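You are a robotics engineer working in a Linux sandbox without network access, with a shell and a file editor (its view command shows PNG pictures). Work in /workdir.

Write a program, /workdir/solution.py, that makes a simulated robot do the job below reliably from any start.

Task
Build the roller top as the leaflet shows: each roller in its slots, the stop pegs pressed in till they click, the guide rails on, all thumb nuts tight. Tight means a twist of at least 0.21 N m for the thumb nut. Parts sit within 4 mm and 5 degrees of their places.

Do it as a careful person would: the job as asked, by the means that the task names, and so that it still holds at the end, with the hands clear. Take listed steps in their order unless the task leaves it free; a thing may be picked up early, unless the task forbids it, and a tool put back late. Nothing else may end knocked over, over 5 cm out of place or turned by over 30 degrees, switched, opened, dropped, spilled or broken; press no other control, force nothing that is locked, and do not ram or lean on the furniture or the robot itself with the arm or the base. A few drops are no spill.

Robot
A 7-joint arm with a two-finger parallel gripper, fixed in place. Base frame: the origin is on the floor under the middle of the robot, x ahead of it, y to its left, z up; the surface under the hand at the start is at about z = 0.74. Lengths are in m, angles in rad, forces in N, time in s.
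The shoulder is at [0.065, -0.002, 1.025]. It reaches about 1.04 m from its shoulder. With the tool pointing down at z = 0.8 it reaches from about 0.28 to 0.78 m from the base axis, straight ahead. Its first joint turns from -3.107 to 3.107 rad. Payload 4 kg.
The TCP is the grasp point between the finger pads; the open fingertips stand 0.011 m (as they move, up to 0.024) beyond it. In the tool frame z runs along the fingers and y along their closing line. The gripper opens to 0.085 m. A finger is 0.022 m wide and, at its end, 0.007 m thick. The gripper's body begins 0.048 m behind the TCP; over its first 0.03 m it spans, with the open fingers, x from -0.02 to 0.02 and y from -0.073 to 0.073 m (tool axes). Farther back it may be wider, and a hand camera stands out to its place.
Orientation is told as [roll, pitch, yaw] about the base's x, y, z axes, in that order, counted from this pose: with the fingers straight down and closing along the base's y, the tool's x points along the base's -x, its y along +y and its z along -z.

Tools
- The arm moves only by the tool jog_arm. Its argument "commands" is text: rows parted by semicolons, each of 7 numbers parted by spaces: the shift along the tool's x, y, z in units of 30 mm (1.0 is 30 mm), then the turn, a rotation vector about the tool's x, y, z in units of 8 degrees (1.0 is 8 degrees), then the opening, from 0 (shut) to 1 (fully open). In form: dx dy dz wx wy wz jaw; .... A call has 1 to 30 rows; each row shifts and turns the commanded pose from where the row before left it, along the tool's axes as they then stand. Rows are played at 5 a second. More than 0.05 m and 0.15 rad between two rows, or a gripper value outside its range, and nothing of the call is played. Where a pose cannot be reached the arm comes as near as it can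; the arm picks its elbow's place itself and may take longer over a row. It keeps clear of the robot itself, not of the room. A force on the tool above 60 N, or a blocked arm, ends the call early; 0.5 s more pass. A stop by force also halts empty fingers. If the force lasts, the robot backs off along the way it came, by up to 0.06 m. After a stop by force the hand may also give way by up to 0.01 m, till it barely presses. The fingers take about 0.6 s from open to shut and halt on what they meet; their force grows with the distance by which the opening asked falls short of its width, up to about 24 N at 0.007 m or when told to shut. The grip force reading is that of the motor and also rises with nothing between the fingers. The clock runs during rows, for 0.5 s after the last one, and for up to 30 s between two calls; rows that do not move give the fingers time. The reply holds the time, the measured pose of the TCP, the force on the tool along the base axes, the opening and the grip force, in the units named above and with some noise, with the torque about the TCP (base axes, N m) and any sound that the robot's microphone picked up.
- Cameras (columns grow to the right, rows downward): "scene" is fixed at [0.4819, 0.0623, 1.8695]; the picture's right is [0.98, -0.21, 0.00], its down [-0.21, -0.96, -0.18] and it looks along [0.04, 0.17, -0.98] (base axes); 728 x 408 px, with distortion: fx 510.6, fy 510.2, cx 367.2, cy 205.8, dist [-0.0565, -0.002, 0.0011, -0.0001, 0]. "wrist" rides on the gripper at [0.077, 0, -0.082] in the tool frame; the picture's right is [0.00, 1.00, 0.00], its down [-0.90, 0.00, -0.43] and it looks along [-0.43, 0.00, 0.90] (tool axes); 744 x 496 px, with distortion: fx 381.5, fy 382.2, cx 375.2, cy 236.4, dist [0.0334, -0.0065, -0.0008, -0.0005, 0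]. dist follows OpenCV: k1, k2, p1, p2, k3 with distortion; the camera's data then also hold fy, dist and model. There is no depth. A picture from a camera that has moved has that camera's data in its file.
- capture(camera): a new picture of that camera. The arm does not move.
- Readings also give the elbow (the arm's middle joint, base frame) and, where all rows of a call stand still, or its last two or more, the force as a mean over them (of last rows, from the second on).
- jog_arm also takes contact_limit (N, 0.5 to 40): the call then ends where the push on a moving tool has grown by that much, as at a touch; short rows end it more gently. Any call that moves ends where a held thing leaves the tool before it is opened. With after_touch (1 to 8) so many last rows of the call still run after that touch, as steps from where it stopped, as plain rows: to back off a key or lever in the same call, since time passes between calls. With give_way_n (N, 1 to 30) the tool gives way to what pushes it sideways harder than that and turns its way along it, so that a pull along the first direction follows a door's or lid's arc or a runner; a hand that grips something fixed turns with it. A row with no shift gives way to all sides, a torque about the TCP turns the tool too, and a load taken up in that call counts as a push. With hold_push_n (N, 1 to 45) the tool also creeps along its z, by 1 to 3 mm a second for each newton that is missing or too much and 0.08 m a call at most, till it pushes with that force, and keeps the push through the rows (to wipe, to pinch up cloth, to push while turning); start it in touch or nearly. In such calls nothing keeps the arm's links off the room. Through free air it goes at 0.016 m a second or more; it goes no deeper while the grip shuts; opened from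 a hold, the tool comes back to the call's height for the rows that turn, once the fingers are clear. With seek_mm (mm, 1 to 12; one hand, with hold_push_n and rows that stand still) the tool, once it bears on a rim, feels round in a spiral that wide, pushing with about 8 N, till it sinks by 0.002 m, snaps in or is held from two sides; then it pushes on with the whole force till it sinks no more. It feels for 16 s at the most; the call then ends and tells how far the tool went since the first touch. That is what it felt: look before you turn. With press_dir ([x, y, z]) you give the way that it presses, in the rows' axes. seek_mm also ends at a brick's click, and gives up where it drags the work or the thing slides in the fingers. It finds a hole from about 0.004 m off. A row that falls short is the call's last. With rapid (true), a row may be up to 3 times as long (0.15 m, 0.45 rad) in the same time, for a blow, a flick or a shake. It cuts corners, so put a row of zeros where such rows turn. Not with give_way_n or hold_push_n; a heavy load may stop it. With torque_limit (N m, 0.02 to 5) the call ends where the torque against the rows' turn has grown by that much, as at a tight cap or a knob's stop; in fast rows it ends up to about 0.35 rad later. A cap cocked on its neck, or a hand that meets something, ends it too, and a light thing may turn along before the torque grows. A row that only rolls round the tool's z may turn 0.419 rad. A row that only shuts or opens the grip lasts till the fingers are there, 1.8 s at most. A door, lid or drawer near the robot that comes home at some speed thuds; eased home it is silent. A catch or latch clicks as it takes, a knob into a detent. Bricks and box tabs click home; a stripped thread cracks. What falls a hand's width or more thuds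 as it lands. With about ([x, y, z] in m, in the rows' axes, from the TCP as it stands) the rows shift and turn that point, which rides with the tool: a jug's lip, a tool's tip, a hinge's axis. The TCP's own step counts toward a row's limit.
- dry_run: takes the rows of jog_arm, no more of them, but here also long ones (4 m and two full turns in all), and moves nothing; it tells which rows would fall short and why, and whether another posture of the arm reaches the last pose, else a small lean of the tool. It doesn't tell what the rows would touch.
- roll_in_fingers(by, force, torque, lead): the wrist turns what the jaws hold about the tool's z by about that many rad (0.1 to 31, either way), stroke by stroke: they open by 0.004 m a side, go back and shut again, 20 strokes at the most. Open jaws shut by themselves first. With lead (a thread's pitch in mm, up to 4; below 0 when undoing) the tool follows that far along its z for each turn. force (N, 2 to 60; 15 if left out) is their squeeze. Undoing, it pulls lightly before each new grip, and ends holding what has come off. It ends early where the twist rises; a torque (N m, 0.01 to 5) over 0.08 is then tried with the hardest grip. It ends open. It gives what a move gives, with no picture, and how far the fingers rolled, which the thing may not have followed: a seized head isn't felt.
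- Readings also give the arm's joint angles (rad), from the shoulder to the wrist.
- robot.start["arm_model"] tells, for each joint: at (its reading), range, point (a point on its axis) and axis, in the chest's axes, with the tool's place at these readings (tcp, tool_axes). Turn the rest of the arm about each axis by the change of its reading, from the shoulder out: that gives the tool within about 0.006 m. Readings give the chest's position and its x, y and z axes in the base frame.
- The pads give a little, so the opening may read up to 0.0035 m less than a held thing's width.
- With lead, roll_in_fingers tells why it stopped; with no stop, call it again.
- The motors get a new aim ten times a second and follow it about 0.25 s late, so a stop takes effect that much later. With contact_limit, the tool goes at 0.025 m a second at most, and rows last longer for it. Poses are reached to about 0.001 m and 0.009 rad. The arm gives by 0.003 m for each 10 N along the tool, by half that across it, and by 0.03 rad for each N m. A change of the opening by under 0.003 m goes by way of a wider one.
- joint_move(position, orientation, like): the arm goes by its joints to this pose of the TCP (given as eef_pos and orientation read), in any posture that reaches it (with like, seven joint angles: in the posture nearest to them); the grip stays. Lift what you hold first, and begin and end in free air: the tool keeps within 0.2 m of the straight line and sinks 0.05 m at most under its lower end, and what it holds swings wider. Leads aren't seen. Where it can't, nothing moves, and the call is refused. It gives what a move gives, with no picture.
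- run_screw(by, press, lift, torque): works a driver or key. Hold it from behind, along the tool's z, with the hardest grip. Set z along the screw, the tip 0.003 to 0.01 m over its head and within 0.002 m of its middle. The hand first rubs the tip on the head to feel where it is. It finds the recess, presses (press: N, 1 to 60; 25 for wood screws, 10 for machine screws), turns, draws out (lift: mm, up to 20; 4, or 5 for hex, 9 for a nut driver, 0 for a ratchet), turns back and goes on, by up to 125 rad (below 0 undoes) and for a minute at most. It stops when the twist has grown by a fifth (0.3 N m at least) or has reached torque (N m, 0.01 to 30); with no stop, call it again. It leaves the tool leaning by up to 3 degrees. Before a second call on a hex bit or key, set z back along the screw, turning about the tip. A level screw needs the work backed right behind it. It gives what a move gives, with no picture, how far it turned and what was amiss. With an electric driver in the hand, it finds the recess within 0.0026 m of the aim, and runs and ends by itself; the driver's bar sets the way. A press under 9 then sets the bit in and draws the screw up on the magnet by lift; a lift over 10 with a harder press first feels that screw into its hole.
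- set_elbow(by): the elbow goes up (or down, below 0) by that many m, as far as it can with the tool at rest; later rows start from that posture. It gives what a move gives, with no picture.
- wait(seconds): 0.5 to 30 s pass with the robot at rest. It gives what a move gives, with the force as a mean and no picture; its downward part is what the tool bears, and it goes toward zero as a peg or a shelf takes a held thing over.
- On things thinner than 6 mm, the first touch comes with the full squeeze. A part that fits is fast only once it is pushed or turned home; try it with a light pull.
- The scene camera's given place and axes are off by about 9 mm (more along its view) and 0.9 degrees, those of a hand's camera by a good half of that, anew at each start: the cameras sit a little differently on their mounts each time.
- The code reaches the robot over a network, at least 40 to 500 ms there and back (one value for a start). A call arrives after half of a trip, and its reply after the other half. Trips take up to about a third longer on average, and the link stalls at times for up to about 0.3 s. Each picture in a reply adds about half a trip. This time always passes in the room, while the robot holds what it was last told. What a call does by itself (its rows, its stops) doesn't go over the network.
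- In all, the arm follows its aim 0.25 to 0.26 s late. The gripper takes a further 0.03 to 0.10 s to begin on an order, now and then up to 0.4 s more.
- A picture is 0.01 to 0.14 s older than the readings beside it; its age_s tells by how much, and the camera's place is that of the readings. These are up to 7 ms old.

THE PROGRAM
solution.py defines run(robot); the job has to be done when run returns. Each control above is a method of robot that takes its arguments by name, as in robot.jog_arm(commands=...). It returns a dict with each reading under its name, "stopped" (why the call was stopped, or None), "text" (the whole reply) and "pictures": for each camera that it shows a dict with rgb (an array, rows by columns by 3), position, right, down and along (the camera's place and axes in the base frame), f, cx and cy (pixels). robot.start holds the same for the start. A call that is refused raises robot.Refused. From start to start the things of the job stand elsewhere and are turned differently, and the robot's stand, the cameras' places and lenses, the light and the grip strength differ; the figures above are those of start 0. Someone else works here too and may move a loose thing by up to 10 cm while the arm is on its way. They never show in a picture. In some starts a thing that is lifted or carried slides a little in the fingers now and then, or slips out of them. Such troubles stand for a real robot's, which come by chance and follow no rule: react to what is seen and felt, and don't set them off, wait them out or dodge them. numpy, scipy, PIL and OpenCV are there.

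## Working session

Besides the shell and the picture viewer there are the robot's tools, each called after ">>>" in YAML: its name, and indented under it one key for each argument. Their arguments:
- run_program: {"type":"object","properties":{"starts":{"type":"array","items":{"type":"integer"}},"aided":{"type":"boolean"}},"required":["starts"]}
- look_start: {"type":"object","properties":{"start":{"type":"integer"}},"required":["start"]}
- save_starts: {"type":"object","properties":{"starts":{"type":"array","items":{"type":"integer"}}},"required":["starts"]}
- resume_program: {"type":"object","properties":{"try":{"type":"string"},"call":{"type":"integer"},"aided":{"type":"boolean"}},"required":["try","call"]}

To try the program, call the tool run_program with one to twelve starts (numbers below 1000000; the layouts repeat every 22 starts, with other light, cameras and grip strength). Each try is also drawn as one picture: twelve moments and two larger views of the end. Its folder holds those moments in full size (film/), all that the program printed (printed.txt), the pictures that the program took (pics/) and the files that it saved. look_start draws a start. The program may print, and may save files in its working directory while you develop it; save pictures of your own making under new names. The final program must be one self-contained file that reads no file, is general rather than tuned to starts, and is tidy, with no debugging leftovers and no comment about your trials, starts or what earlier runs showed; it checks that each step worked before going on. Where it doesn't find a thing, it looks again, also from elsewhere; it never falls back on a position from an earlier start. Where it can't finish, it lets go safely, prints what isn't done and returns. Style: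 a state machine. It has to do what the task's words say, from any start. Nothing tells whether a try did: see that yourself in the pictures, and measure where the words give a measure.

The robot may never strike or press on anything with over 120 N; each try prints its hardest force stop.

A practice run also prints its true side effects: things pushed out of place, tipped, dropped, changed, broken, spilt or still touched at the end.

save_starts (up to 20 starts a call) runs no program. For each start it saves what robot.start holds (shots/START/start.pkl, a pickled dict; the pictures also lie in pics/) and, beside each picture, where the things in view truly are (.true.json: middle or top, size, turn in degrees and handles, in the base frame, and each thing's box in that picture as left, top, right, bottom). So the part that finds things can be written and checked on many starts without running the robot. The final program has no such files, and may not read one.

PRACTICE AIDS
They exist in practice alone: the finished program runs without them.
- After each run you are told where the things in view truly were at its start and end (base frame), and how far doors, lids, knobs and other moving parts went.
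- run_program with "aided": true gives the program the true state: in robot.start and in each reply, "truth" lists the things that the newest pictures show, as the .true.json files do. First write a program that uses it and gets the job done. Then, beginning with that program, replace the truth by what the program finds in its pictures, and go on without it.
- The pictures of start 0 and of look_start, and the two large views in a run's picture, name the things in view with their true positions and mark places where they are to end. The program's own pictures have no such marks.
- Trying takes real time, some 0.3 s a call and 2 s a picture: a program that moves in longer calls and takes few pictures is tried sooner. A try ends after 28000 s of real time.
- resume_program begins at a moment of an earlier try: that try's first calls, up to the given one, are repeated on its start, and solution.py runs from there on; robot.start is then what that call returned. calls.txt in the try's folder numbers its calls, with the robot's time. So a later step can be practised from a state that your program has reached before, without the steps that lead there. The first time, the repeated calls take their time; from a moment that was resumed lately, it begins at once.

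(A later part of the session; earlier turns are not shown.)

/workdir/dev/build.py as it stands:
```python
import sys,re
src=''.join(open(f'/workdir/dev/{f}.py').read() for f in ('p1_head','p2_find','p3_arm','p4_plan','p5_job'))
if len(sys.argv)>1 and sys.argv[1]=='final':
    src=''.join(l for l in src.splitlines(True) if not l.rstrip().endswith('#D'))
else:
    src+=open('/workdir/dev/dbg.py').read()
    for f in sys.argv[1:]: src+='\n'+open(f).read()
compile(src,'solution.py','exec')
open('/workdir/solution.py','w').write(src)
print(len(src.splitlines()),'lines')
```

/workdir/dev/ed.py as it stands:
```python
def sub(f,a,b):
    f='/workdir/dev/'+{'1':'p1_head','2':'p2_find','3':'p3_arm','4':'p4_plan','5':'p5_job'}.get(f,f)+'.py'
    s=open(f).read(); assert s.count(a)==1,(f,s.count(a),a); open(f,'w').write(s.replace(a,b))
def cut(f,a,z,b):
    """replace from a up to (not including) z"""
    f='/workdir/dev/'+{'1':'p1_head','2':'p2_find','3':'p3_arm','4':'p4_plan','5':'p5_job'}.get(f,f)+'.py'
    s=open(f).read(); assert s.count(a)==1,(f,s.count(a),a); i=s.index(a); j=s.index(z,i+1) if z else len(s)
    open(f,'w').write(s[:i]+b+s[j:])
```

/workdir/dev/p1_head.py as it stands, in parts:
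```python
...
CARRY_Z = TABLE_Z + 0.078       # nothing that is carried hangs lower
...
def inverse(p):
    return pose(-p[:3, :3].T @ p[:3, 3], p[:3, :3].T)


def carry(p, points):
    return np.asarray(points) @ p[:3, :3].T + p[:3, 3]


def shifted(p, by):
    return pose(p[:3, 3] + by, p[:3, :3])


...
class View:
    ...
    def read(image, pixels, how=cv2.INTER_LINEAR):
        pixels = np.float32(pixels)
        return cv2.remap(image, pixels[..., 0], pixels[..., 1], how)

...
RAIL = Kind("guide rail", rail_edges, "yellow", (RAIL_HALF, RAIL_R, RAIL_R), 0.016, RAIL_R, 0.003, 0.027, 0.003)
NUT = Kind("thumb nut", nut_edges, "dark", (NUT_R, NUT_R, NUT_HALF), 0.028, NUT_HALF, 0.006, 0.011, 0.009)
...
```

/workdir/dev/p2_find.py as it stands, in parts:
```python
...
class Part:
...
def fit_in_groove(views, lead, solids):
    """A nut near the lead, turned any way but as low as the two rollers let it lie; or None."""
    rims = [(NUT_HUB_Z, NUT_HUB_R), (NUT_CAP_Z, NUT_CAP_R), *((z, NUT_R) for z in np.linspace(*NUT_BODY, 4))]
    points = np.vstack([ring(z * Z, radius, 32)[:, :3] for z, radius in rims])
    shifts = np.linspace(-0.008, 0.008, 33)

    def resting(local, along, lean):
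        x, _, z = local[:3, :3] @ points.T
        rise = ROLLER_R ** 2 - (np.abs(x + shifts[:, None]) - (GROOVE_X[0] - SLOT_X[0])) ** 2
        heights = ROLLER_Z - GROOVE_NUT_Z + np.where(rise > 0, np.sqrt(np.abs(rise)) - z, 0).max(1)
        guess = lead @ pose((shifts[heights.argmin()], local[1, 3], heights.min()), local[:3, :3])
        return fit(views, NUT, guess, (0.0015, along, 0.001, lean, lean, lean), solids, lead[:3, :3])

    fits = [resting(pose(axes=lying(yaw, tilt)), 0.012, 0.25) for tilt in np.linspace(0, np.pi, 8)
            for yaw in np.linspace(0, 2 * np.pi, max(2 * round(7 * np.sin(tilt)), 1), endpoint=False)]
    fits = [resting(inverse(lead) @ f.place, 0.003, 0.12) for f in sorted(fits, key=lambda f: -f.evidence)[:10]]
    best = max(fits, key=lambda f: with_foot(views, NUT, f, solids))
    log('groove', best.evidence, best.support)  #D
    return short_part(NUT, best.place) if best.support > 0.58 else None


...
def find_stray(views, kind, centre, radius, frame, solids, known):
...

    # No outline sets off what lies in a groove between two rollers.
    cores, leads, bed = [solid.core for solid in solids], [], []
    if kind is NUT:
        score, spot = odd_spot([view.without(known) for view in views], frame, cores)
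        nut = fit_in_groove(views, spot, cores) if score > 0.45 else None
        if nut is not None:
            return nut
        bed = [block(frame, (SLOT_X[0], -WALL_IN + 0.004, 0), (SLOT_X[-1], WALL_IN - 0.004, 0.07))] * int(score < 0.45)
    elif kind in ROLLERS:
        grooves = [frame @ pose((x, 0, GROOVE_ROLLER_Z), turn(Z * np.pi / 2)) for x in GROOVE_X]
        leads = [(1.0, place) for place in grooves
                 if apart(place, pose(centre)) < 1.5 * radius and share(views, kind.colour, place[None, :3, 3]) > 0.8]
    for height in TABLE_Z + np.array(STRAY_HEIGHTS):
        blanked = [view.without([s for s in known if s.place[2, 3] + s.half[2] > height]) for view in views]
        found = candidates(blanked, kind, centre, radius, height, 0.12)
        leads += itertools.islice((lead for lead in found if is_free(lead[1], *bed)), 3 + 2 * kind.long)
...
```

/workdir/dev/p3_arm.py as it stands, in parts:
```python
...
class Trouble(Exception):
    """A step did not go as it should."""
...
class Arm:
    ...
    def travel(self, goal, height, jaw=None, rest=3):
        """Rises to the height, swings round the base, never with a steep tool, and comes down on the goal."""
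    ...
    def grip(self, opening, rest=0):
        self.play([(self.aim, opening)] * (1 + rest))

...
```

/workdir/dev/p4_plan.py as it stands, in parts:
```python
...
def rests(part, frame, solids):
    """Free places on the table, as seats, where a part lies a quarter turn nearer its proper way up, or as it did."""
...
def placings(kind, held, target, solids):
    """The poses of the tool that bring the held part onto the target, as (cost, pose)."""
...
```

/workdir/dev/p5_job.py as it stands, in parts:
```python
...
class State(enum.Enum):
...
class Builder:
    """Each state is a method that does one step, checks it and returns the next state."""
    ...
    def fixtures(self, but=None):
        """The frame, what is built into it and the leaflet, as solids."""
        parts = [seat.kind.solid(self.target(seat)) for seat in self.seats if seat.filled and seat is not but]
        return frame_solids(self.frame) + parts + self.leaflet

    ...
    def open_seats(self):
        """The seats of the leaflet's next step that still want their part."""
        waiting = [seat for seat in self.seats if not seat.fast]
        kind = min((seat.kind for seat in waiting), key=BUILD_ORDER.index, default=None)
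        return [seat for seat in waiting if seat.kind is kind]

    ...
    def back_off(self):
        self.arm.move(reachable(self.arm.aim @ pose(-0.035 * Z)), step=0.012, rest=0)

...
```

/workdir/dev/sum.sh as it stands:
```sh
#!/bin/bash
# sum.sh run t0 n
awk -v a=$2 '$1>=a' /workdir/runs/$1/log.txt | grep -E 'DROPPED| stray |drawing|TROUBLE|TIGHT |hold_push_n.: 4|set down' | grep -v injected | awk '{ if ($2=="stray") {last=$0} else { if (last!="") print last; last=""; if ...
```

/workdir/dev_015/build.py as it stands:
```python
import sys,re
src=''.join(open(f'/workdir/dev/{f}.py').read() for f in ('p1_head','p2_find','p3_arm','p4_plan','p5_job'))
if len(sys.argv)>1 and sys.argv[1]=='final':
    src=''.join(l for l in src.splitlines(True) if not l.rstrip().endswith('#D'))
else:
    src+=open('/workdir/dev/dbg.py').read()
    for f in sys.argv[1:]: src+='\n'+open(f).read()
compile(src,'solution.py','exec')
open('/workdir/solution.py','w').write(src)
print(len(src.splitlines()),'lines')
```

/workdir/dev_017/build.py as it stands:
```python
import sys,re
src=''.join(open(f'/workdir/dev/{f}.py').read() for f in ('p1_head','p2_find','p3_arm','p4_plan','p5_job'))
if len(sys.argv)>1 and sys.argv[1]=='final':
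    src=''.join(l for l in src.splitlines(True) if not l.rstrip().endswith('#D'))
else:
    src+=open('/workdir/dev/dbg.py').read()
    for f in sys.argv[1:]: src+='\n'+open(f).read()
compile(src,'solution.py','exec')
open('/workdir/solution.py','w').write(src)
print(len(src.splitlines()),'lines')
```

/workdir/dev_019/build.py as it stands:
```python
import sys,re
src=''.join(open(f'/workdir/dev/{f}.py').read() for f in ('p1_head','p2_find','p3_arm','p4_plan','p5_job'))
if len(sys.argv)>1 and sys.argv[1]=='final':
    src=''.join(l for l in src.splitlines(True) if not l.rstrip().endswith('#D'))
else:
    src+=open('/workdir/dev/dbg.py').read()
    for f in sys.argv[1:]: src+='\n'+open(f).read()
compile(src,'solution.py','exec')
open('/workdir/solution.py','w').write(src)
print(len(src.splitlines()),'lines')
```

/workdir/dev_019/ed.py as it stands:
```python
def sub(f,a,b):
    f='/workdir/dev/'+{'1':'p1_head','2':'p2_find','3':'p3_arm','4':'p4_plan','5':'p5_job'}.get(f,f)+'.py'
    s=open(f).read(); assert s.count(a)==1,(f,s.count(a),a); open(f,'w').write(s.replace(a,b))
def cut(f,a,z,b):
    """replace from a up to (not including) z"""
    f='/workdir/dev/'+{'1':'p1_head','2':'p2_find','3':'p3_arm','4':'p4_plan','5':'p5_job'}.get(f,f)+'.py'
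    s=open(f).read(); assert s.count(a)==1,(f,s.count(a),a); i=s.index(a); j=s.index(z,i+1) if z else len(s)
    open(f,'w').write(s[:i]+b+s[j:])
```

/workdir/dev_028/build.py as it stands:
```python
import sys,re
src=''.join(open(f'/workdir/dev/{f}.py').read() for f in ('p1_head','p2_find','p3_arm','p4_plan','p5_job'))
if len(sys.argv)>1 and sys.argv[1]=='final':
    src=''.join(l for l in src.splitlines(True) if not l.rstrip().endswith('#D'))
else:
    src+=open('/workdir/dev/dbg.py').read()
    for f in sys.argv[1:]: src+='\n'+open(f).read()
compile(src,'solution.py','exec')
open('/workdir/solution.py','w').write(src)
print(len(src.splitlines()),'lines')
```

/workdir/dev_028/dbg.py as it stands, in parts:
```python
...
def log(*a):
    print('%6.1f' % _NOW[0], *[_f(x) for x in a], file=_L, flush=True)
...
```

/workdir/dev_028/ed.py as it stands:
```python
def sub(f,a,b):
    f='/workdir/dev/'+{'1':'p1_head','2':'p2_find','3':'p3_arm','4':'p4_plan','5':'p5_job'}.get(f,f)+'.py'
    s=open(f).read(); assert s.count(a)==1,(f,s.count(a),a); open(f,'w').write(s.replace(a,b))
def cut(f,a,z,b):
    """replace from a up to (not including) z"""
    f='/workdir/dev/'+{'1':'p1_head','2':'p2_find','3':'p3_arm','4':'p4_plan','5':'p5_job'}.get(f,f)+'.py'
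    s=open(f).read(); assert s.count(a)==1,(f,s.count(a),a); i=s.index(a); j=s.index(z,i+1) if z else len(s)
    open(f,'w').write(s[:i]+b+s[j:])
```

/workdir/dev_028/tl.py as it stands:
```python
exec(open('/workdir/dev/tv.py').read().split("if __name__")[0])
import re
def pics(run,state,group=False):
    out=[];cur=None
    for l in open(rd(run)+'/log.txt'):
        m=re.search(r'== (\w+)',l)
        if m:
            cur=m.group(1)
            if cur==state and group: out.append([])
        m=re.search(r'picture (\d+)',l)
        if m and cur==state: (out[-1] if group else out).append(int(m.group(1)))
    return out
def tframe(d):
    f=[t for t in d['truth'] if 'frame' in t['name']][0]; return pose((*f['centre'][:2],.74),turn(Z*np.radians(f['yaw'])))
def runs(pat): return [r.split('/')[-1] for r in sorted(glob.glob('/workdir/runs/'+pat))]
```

```bash
cd /workdir; python3 - <<'E'
exec(open('dev/ed.py').read())
sub('2','if best.support > 0.58 else None','if best.evidence > 25 else None')
sub('2',' * int(score < 0.45)','')
E
python3 dev/t21.py 227,86,5,79 v p | grep -v 'foot\|leaning' | cut -c1-120 | grep -v 'stray? guide.*\] -[0-9]'
```

```text
227 2197 guide rail n3 off   8 z 0.008 tilt  90 NONE BAD 5.8
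     stray? guide rail 0.68960094 [0.55 0.18 0.76] 13.5 [0.54 0.18 0.75] 0 0.9999964660044898
 86 9170 guide rail n3 off  54 z 0.018 tilt  86 NONE BAD 5.7
     stray? stop peg 0.8386187 [0.45 0.47 0.75] 4.5 [0.46 0.45 0.76] 1 3.2880491662723443e-09
     stray? stop peg 0.77051866 [0.4  0.46 0.76] -12.0 [0.4  0.46 0.76] 1 -3.671892750967132e-08
     stray? stop peg 0.6175114 [0.45 0.47 0.78] 7.0 [0.46 0.45 0.76] 1 0.09854279689745934
     stray? stop peg 0.6061549 [0.39 0.46 0.79] -12.0 [0.4  0.46 0.77] 1 2.510364183194724e-08
  5 8151 stop peg n3 off  43 z 0.017 tilt  90 NONE BAD 5.2
     stray? guide rail 0.9222785 [0.49 0.31 0.76] 126.5 [0.49 0.3  0.75] 1 0.9999999902618973
 79 9169 guide rail n3 off  73 z 0.008 tilt  90 | err [-0.9  2.4  2.5] tilt 0 q 1 2.6s BAD
```

View /workdir/dev/v/a.png

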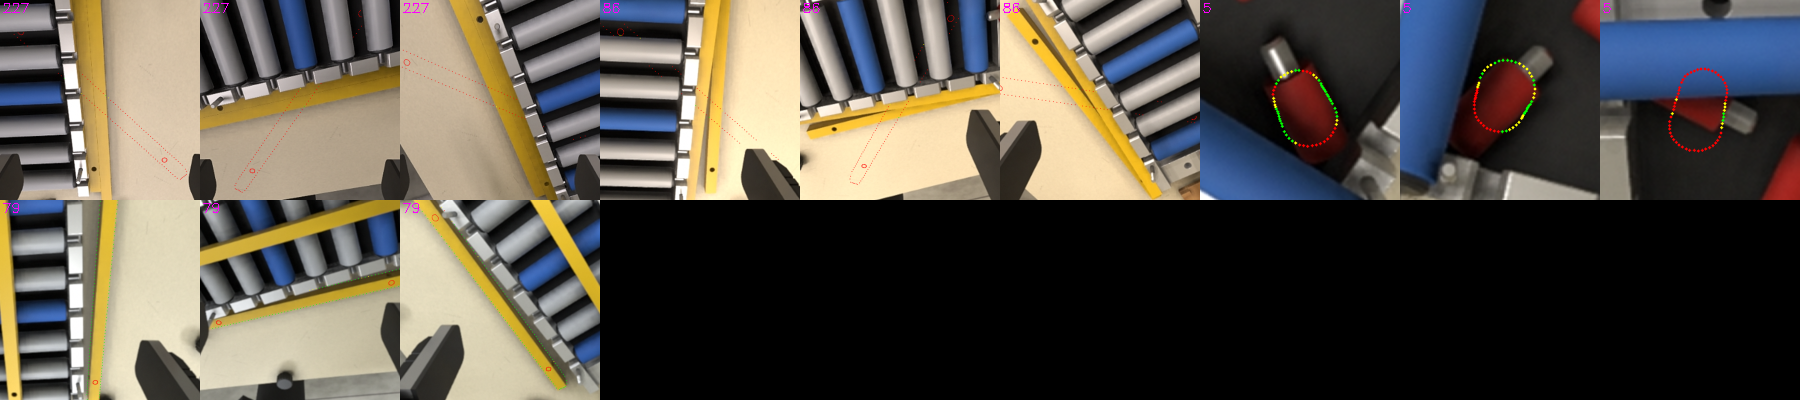

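```bash
cd /workdir; cat > dev/x_side.py <<'E'
_align = Builder.align
def _drop_align(self):
    arm, job, kind = self.arm, self.job, self.job.part.kind
    if kind is not RAIL or job.part.stray or job.misses:
        return _align(self)
    fake = Part(RAIL, job.part.place, quarters=1)
    solids = self.fixtures() + [o.solid for o in self.parts] + [self.things, self.wood]
    opts = [(c + s.toll, t) for s in rests(fake, self.frame, solids) for c, t in placings(RAIL, job.held, self.frame @ s.local, solids) if s.local[2, 2] < .9]
    goal = min(opts, key=lambda o: o[0])[1]
    arm.travel(shifted(goal, .01 * Z), CARRY_Z + .035)
    arm.grip(kind.width + 0.012); self.back_off(); arm.grip(0)
    log('DROPPED', kind.name, carry(inverse(self.frame), (arm.tool @ job.held)[:3, 3]), arm.opening)
    raise Trouble('injected')
Builder.align = _drop_align
_choose = Builder.choose
Builder.choose = lambda self: State.FINISH if self.open_seats()[0].kind is NUT else _choose(self)
E
python3 dev/build.py dev/x_side.py; rm -rf runs/031*/pics
```

```text
2043 lines
```

>>> run_program:
  starts: [336,337,338]
  aided: true

```text
start 336: the program ran to its end; ended at 491 s after 259 calls; force stops 0; side effects: none; picture: runs/032_start336/film.png
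truly, at the start (base frame, m): roller frame middle [0.58, 0.315, 0.77], turned -38.0 degrees; plain roller middle [0.267, 0.584, 0.76], turned -32.0 degrees; plain roller middle [0.369, 0.52, 0.76], turned -32.0 degrees; plain roller middle [0.736, 0.118, 0.76], turned -34.0 degrees; brake roller middle [0.42, 0.488, 0.76], turned -32.0 degrees; plain roller middle [0.836, 0.051, 0.76], turned -34.0 degrees; plain roller middle [0.318, 0.552, 0.76], turned -32.0 degrees; brake roller middle [0.786, 0.085, 0.76], turned -34.0 degrees; guide rail middle [0.482, 0.037, 0.748], turned -45.0 degrees; guide rail middle [0.465, 0.202, 0.748], turned -42.0 degrees; thumb nut middle [0.202, 0.469, 0.748], turned -21.0 degrees; thumb nut middle [0.209, 0.683, 0.748], turned -138.0 degrees; thumb nut middle [0.092, 0.497, 0.748], turned 155.0 degrees; thumb nut middle [0.352, 0.236, 0.748], turned -137.0 degrees; stop peg middle [0.667, 0.012, 0.765], turned 98.0 degrees; stop peg middle [0.515, 0.078, 0.765], turned 178.0 degrees
truly, at the end (base frame, m): roller frame middle [0.58, 0.315, 0.77], turned -38.0 degrees; plain roller middle [0.462, 0.408, 0.764], turned -38.0 degrees; plain roller middle [0.53, 0.353, 0.764], turned -38.0 degrees; plain roller middle [0.496, 0.381, 0.764], turned -38.0 degrees; brake roller middle [0.67, 0.244, 0.764], turned -38.0 degrees; plain roller middle [0.636, 0.272, 0.764], turned -38.0 degrees; plain roller middle [0.6, 0.3, 0.764], turned -38.0 degrees; brake roller middle [0.565, 0.325, 0.764], turned -38.0 degrees; guide rail middle [0.535, 0.259, 0.782], turned -38.0 degrees; guide rail middle [0.625, 0.372, 0.782], turned -38.0 degrees; thumb nut middle [0.202, 0.469, 0.748], turned -21.0 degrees; thumb nut middle [0.209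, 0.683, 0.748], turned -138.0 degrees; thumb nut middle [0.092, 0.497, 0.748], turned 155.0 degrees; thumb nut middle [0.352, 0.236, 0.748], turned -137.0 degrees; stop peg middle [0.722, 0.24, 0.777], turned 119.0 degrees; stop peg middle [0.687, 0.196, 0.777], turned -164.0 degrees
ALIGN: injected
ALIGN: injected
Not done: the thumb nut for the front left stud, the thumb nut for the rear left stud, the thumb nut for the front right stud, the thumb nut for the rear right stud

start 337: the program ran to its end; ended at 535 s after 282 calls; force stops 0; side effects: none; picture: runs/032_start337/film.png
truly, at the start (base frame, m): roller frame middle [0.481, 0.283, 0.77], turned -47.0 degrees; plain roller middle [0.194, 0.627, 0.76], turned -60.0 degrees; plain roller middle [0.254, 0.523, 0.76], turned -60.0 degrees; plain roller middle [0.67, 0.152, 0.76], turned -46.0 degrees; brake roller middle [0.284, 0.471, 0.76], turned -60.0 degrees; plain roller middle [0.754, 0.066, 0.76], turned -46.0 degrees; plain roller middle [0.224, 0.575, 0.76], turned -60.0 degrees; brake roller middle [0.712, 0.109, 0.76], turned -46.0 degrees; guide rail middle [0.332, 0.166, 0.748], turned 132.0 degrees; guide rail middle [0.37, 0.19, 0.748], turned -45.0 degrees; thumb nut middle [0.074, 0.486, 0.748], turned -78.0 degrees; thumb nut middle [0.193, 0.373, 0.748], turned 87.0 degrees; thumb nut middle [0.112, 0.431, 0.748], turned 47.0 degrees; thumb nut middle [0.197, 0.225, 0.748], turned -26.0 degrees; roller rest middle [0.24, 0.548, 0.745], turned -60.0 degrees; baby hairbrush middle [0.032, 0.647, 0.752], turned -135.0 degrees
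truly, at the end (base frame, m): roller frame middle [0.481, 0.283, 0.77], turned -47.0 degrees; plain roller middle [0.377, 0.392, 0.764], turned -47.0 degrees; plain roller middle [0.498, 0.263, 0.764], turned -47.0 degrees; plain roller middle [0.528, 0.231, 0.764], turned -47.0 degrees; brake roller middle [0.558, 0.199, 0.764], turned -47.0 degrees; plain roller middle [0.407, 0.36, 0.764], turned -47.0 degrees; plain roller middle [0.437, 0.328, 0.764], turned -47.0 degrees; brake roller middle [0.467, 0.296, 0.764], turned -47.0 degrees; guide rail middle [0.427, 0.234, 0.782], turned -47.0 degrees; guide rail middle [0.534, 0.332, 0.782], turned -47.0 degrees; thumb nut middle [0.074, 0.486, 0.748], turned -78.0 degrees; thumb nut middle [0.193, 0.373, 0.748], turned 87.0 degrees; thumb nut middle [0.112, 0.431, 0.748], turned 47.0 degrees; thumb nut middle [0.197, 0.225, 0.748], turned -26.0 degrees; stop peg middle [0.609, 0.187, 0.777], turned 9.0 degrees; stop peg middle [0.568, 0.149, 0.777], turned 59.0 degrees
truly, parts that move: teal gift box inner wall turns from 90 (shut) to 0 (open) degrees: -0 at the start, -0 to -0 on the way, -0 at the end; teal gift box left front ear turns from 90 (shut) to 0 (open) degrees: -0 at the start, -0 to -0 on the way, -0 at the end
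ALIGN: injected
ALIGN: injected
Not done: the thumb nut for the front left stud, the thumb nut for the rear left stud, the thumb nut for the front right stud, the thumb nut for the rear right stud

start 338: the program ran to its end; ended at 469 s after 255 calls; force stops 0; side effects: none; picture: runs/032_start338/film.png
truly, at the start (base frame, m): roller frame middle [0.543, 0.362, 0.77], turned -36.0 degrees; plain roller middle [0.233, 0.69, 0.76], turned -45.0 degrees; plain roller middle [0.318, 0.606, 0.76], turned -45.0 degrees; plain roller middle [0.771, 0.197, 0.76], turned -13.0 degrees; brake roller middle [0.361, 0.563, 0.76], turned -45.0 degrees; plain roller middle [0.888, 0.17, 0.76], turned -13.0 degrees; plain roller middle [0.276, 0.648, 0.76], turned -45.0 degrees; brake roller middle [0.83, 0.184, 0.76], turned -13.0 degrees; guide rail middle [0.411, 0.202, 0.748], turned -44.0 degrees; guide rail middle [0.449, 0.266, 0.748], turned -46.0 degrees; thumb nut middle [0.095, 0.53, 0.748], turned 159.0 degrees; thumb nut middle [0.024, 0.574, 0.748], turned -47.0 degrees; thumb nut middle [0.134, 0.615, 0.748], turned -126.0 degrees; thumb nut middle [0.143, 0.492, 0.748], turned 49.0 degrees; stop peg middle [0.723, -0.015, 0.765], turned -135.0 degrees; stop peg middle [0.764, 0.056, 0.765], turned -150.0 degrees
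truly, at the end (base frame, m): roller frame middle [0.543, 0.362, 0.77], turned -36.0 degrees; plain roller middle [0.422, 0.451, 0.764], turned -36.0 degrees; plain roller middle [0.492, 0.399, 0.764], turned -36.0 degrees; plain roller middle [0.457, 0.425, 0.764], turned -36.0 degrees; brake roller middle [0.635, 0.295, 0.764], turned -36.0 degrees; plain roller middle [0.6, 0.321, 0.764], turned -36.0 degrees; plain roller middle [0.564, 0.347, 0.764], turned -36.0 degrees; brake roller middle [0.528, 0.372, 0.764], turned -36.0 degrees; guide rail middle [0.586, 0.421, 0.782], turned -36.0 degrees; guide rail middle [0.499, 0.303, 0.782], turned -36.0 degrees; thumb nut middle [0.095, 0.53, 0.748], turned 159.0 degrees; thumb nut middle [0.024, 0.574, 0.748], turned -47.0 degrees; thumb nut middle [0.134, 0.615, 0.748], turned -126.0 degrees; thumb nut middle [0.143, 0.492, 0.748], turned 49.0 degrees; stop peg middle [0.654, 0.246, 0.777], turned -111.0 degrees; stop peg middle [0.687, 0.291, 0.777], turned -127.0 degrees
PICK: the guide rail is not where it was
ALIGN: the arm was stopped: stopped in row 13: the held thing left the tool; the commanded pose is now the measured one
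Not done: the thumb nut for the front left stud, the thumb nut for the rear left stud, the thumb nut for the front right stud, the thumb nut for the rear right stud
```

```bash
cd /workdir; for s in 336 337 338; do dev/sum.sh 032_start$s 0 12; echo; done; python3 dev/build.py final; python3 dev/undef.py | tail -3 | cut -c1-120; grep -n '#' solution.py | grep -v '^.*# ---' | cut -c1-150 | sed -n 1,80p
```

```text
 342.7 DROPPED guide rail [0.0003 -0.1681 0.0441] 0
 368.1 stray [-0.0021 -0.1287 0.0066] 0 1 (true-est [0.9 -0.2 1.40] -36.00 0)
 422.1 DROPPED guide rail [0.1659 -0.3203 0.0443] 0

 369.8 DROPPED guide rail [0.3401 -0.093 0.0444] 0
 385.2 stray [0.3299 -0.0573 0.0089] 0 1 (true-est [0.2 0.1 -0.9] -31.00 0)
 415.4 DROPPED guide rail [-0.4722 -0.2432 0.0436] 0

 339.7 TROUBLE the guide rail is not where it was
 355.1 stray [-0.061 -0.2314 0.0076] 0 1 (true-est [0.4 0.3 0.4] -41.00 0)
 376.5 TROUBLE the arm was stopped: stopped in row 13: the held thing left the tool; the commanded pose is now the measured one

1960 lines
unused: ['run']
unused methods: ['__init__', '__init__', '__init__', '__init__', 'find_frame', 'calibrate', 'survey', 'search', 'choose'
long lines []
18:# The frame, from its middle on the table: x toward the peg holes, z up.
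28:# The parts, each from its middle. Rollers and rails lie along x, pegs and nuts stand along z.
36:CARRY_Z = TABLE_Z + 0.078       # nothing that is carried hangs lower
40:# The hand and the arm.
254:            soft = np.where(raw > CLIPPED, soft.max(2, keepdims=True), soft)    # glare passes for table
306:# An edge sample is a row: its point, the way its edge runs, and the way into its surface.
445:    half: tuple             # of the box around it
446:    width: float = 0.0      # between the fingers
447:    rest: float = 0.0       # height of its middle where it waits
448:    low: float = 0.0        # how far under its middle the fingertips may reach
449:    entry: float = 0.0      # how far over its seat it first meets the frame
450:    home: float = 0.0       # how far over its seat it may come to rest when it is set down
469:# What tells a part's lower end from its upper one.
482:    support: float = 0.0    # share of the edge samples in sight that found an edge
483:    found: int = 0          # how many did
484:    tried: int = 0          # how many were in sight
538:        if kind is PLAIN:       # the frame is as grey, and the shaded table may be as bright
541:        if kind is NUT:         # its top may shine grey, and the frame's floor is as dark
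543:        if kind is RAIL:        # its holes are yellow inside, but dark
573:            taken[-1].trust = 0.4       # they have some play in their seats
660:GROOVE_ROLLER_Z, GROOVE_NUT_Z = 0.045, 0.037    # of parts that lie on two rollers
667:    merit: float = 0.0      # how well the pictures bear it out
668:    quarters: int = 0       # quarter turns from its proper way up
885:    # No outline sets off what lies in a groove between two rollers.
1016:        self.burden = np.zeros((0, 3))      # points of what the hand holds, in the tool frame
1162:RAIL_GRIP_OFFSET = 0.056    # brings a hole of the held rail into the picture
1163:RAIL_TIPPING = 0.95         # a rail that is let go at this roll comes down on its next face
1170:    local: np.ndarray           # where its part belongs, on the frame
1171:    toll: float = 0.0           # what a plan pays for choosing it
1175:    screwed: float = 0.0        # how far its nut has been turned
1343:    grasp: np.ndarray = None    # the tool's pose as it takes the part
1345:    held: np.ndarray = None     # the part's pose in the tool frame
1346:    goal: np.ndarray = None     # the tool's pose with the part in the seat
1387:MOST_TROUBLES = 14                      # in a row
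1388:MOST_MISSES, MOST_DRAWS = 4, 3          # with one part
1390:TIGHT = 0.27                    # N m, with a margin over the 0.21 that is asked
1392:STUD_TURNS = 37                 # rad from a nut's first thread to the rail
1394:# Overviews: azimuth from the frame, radius looked at, pitch of the tool, opening.
1398:# Close views for the calibration: x on the frame, heading from its azimuth, pitch of the tool.
1400:# Where to aim after a miss, along and across the seat.
1440:        self.wood = self.things = None          # maps of what else lies on the table
1441:        self.lead = None                        # where a part may have got to
1443:        self.doubted, self.shunned = [], []     # places that held no part; grasps that failed
1461:    # What is known
1499:    # Looking
1562:    # The states
1681:        if kind is RAIL:    # a rail that is built on next to the waiting one would be in the hand's way
1797:        return self.is_home(slack=kind.entry / 6 if kind.long else 0.0)     # it may have slid in the fingers
```

```bash
cd /workdir; cp solution.py solution_033_cand.py; cat > dev/x_side.py <<'E'
_choose = Builder.choose
_did = set()
def _ch(self):
    seats = self.open_seats()
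    if seats[0].kind is NUT: return State.FINISH
    if seats[0].kind is RAIL and len(seats) not in _did:
        _did.add(len(seats))
        p = [p for p in self.parts if p.kind is RAIL][0]; p.quarters, p.stray = 1, True
        log('DROPPED (pretend)')
    return _choose(self)
Builder.choose = _ch
E
python3 dev/build.py dev/x_side.py
```

```text
2038 lines
```

>>> run_program:
  starts: [336,337,339]
  aided: true

```text
start 336: the program ran to its end; ended at 508 s after 266 calls; force stops 0; side effects: none; picture: runs/033_start336/film.png
truly, at the start (base frame, m): roller frame middle [0.58, 0.315, 0.77], turned -38.0 degrees; plain roller middle [0.267, 0.584, 0.76], turned -32.0 degrees; plain roller middle [0.369, 0.52, 0.76], turned -32.0 degrees; plain roller middle [0.736, 0.118, 0.76], turned -34.0 degrees; brake roller middle [0.42, 0.488, 0.76], turned -32.0 degrees; plain roller middle [0.836, 0.051, 0.76], turned -34.0 degrees; plain roller middle [0.318, 0.552, 0.76], turned -32.0 degrees; brake roller middle [0.786, 0.085, 0.76], turned -34.0 degrees; guide rail middle [0.482, 0.037, 0.748], turned -45.0 degrees; guide rail middle [0.465, 0.202, 0.748], turned -42.0 degrees; thumb nut middle [0.202, 0.469, 0.748], turned -21.0 degrees; thumb nut middle [0.209, 0.683, 0.748], turned -138.0 degrees; thumb nut middle [0.092, 0.497, 0.748], turned 155.0 degrees; thumb nut middle [0.352, 0.236, 0.748], turned -137.0 degrees; stop peg middle [0.667, 0.012, 0.765], turned 98.0 degrees; stop peg middle [0.515, 0.078, 0.765], turned 178.0 degrees
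truly, at the end (base frame, m): roller frame middle [0.58, 0.315, 0.77], turned -38.0 degrees; plain roller middle [0.461, 0.408, 0.764], turned -38.0 degrees; plain roller middle [0.531, 0.353, 0.764], turned -38.0 degrees; plain roller middle [0.496, 0.38, 0.764], turned -38.0 degrees; brake roller middle [0.67, 0.244, 0.764], turned -38.0 degrees; plain roller middle [0.635, 0.271, 0.764], turned -38.0 degrees; plain roller middle [0.6, 0.299, 0.764], turned -38.0 degrees; brake roller middle [0.566, 0.326, 0.764], turned -38.0 degrees; guide rail middle [0.625, 0.372, 0.782], turned -38.0 degrees; guide rail middle [0.536, 0.258, 0.782], turned -38.0 degrees; thumb nut middle [0.202, 0.469, 0.748], turned -21.0 degrees; thumb nut middle [0.209, 0.683, 0.748], turned -138.0 degrees; thumb nut middle [0.092, 0.497, 0.748], turned 155.0 degrees; thumb nut middle [0.352, 0.236, 0.748], turned -137.0 degrees; stop peg middle [0.722, 0.24, 0.777], turned 119.0 degrees; stop peg middle [0.687, 0.195, 0.777], turned -175.0 degrees
Not done: the thumb nut for the front left stud, the thumb nut for the rear left stud, the thumb nut for the front right stud, the thumb nut for the rear right stud

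start 337: the program ran to its end; ended at 498 s after 271 calls; force stops 0; side effects: none; picture: runs/033_start337/film.png
truly, at the start (base frame, m): roller frame middle [0.481, 0.283, 0.77], turned -47.0 degrees; plain roller middle [0.194, 0.627, 0.76], turned -60.0 degrees; plain roller middle [0.254, 0.523, 0.76], turned -60.0 degrees; plain roller middle [0.67, 0.152, 0.76], turned -46.0 degrees; brake roller middle [0.284, 0.471, 0.76], turned -60.0 degrees; plain roller middle [0.754, 0.066, 0.76], turned -46.0 degrees; plain roller middle [0.224, 0.575, 0.76], turned -60.0 degrees; brake roller middle [0.712, 0.109, 0.76], turned -46.0 degrees; guide rail middle [0.332, 0.166, 0.748], turned 132.0 degrees; guide rail middle [0.37, 0.19, 0.748], turned -45.0 degrees; thumb nut middle [0.074, 0.486, 0.748], turned -78.0 degrees; thumb nut middle [0.193, 0.373, 0.748], turned 87.0 degrees; thumb nut middle [0.112, 0.431, 0.748], turned 47.0 degrees; thumb nut middle [0.197, 0.225, 0.748], turned -26.0 degrees; roller rest middle [0.24, 0.548, 0.745], turned -60.0 degrees; baby hairbrush middle [0.032, 0.647, 0.752], turned -135.0 degrees
truly, at the end (base frame, m): roller frame middle [0.481, 0.283, 0.77], turned -47.0 degrees; plain roller middle [0.377, 0.392, 0.764], turned -47.0 degrees; plain roller middle [0.497, 0.263, 0.764], turned -47.0 degrees; plain roller middle [0.528, 0.231, 0.764], turned -47.0 degrees; brake roller middle [0.558, 0.199, 0.764], turned -47.0 degrees; plain roller middle [0.407, 0.36, 0.764], turned -47.0 degrees; plain roller middle [0.437, 0.328, 0.764], turned -47.0 degrees; brake roller middle [0.467, 0.296, 0.764], turned -47.0 degrees; guide rail middle [0.534, 0.332, 0.782], turned 133.0 degrees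; guide rail middle [0.427, 0.233, 0.782], turned -47.0 degrees; thumb nut middle [0.074, 0.486, 0.748], turned -78.0 degrees; thumb nut middle [0.193, 0.373, 0.748], turned 87.0 degrees; thumb nut middle [0.112, 0.431, 0.748], turned 47.0 degrees; thumb nut middle [0.197, 0.225, 0.748], turned -26.0 degrees; stop peg middle [0.609, 0.187, 0.777], turned 8.0 degrees; stop peg middle [0.568, 0.149, 0.777], turned 58.0 degrees
truly, parts that move: teal gift box inner wall turns from 90 (shut) to 0 (open) degrees: -0 at the start, -0 to -0 on the way, -0 at the end; teal gift box left front ear turns from 90 (shut) to 0 (open) degrees: -0 at the start, -0 to -0 on the way, -0 at the end
Not done: the thumb nut for the front left stud, the thumb nut for the rear left stud, the thumb nut for the front right stud, the thumb nut for the rear right stud

start 339: the program ran to its end; ended at 512 s after 286 calls; force stops 0; side effects: none; picture: runs/033_start339/film.png
truly, at the start (base frame, m): roller frame middle [0.549, 0.379, 0.77], turned -43.0 degrees; plain roller middle [0.263, 0.717, 0.76], turned -50.0 degrees; plain roller middle [0.34, 0.626, 0.76], turned -50.0 degrees; plain roller middle [0.743, 0.225, 0.76], turned -42.0 degrees; brake roller middle [0.379, 0.58, 0.76], turned -50.0 degrees; plain roller middle [0.832, 0.145, 0.76], turned -42.0 degrees; plain roller middle [0.302, 0.671, 0.76], turned -50.0 degrees; brake roller middle [0.787, 0.185, 0.76], turned -42.0 degrees; guide rail middle [0.448, 0.15, 0.748], turned 139.0 degrees; guide rail middle [0.41, 0.303, 0.748], turned -52.0 degrees; thumb nut middle [0.04, 0.597, 0.748], turned 117.0 degrees; thumb nut middle [0.257, 0.446, 0.748], turned -123.0 degrees; thumb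 nut middle [0.217, 0.374, 0.748], turned 114.0 degrees; thumb nut middle [0.165, 0.503, 0.748], turned 20.0 degrees; stop peg middle [0.553, 0.146, 0.765], turned -118.0 degrees; stop peg middle [0.691, 0.08, 0.765], turned -153.0 degrees
truly, at the end (base frame, m): roller frame middle [0.549, 0.379, 0.77], turned -43.0 degrees; plain roller middle [0.471, 0.452, 0.764], turned -42.0 degrees; plain roller middle [0.567, 0.361, 0.764], turned -42.0 degrees; plain roller middle [0.6, 0.331, 0.764], turned -42.0 degrees; brake roller middle [0.633, 0.301, 0.764], turned -42.0 degrees; plain roller middle [0.437, 0.48, 0.764], turned -43.0 degrees; plain roller middle [0.502, 0.42, 0.764], turned -43.0 degrees; brake roller middle [0.536, 0.392, 0.764], turned -43.0 degrees; guide rail middle [0.599, 0.432, 0.782], turned 137.0 degrees; guide rail middle [0.5, 0.326, 0.782], turned -42.0 degrees; thumb nut middle [0.04, 0.597, 0.748], turned 117.0 degrees; thumb nut middle [0.257, 0.446, 0.748], turned -123.0 degrees; thumb nut middle [0.217, 0.374, 0.748], turned 114.0 degrees; thumb nut middle [0.165, 0.503, 0.748], turned 20.0 degrees; stop peg middle [0.646, 0.252, 0.777], turned -115.0 degrees; stop peg middle [0.684, 0.293, 0.777], turned -135.0 degrees
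PICK: the fingers did not close on the guide rail
Not done: the thumb nut for the front left stud, the thumb nut for the rear left stud, the thumb nut for the front right stud, the thumb nut for the rear right stud
```

```bash
cd /workdir && ls runs | tail -8 && dev/sum.sh 033_start336 0 40 | cut -c1-220
```

```text
031_start334
031_start335
032_start336
032_start337
032_start338
033_start336
033_start337
033_start339
 316.8 DROPPED (pretend)
 345.9 DROPPED (pretend)
368.5 set
 387.1 stray [0.1613 -0.1857 0.0058] 1 1 (true-est [-0.6 0.6 2.20] -22.00 90)
410.8 set
 427.5 stray [0.1561 -0.1687 0.0063] 1 1 (true-est [-0.3 0.1 1.70] -22.00 90)
451.4 set
```

```bash
cd /workdir && cat dev/x_side.py && grep -n "RAIL_TIPPING\|MOST_TILT" dev/p*.py
```

```text
_choose = Builder.choose
_did = set()
def _ch(self):
    seats = self.open_seats()
    if seats[0].kind is NUT: return State.FINISH
    if seats[0].kind is RAIL and len(seats) not in _did:
        _did.add(len(seats))
        p = [p for p in self.parts if p.kind is RAIL][0]; p.quarters, p.stray = 1, True
        log('DROPPED (pretend)')
    return _choose(self)
Builder.choose = _ch
dev/p1_head.py:47:STEEP, MOST_TILT = 0.8, 1.2
dev/p4_plan.py:6:RAIL_TIPPING = 0.95         # a rail that is let go at this roll comes down on its next face
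dev/p4_plan.py:55:            axes = turn(sign * (X * RAIL_TIPPING * turns if kind.long else Y * np.pi / 2 * (part.quarters - turns)))
dev/p4_plan.py:65:    if tilt > MOST_TILT or stretch < NEAREST:
dev/p4_plan.py:74:        ramp(lean, 0.35, 0.1) + 0.2 * ramp(highest, REACH - 0.015, REACH) + 2 * ramp(tilt, STEEP, MOST_TILT)
```

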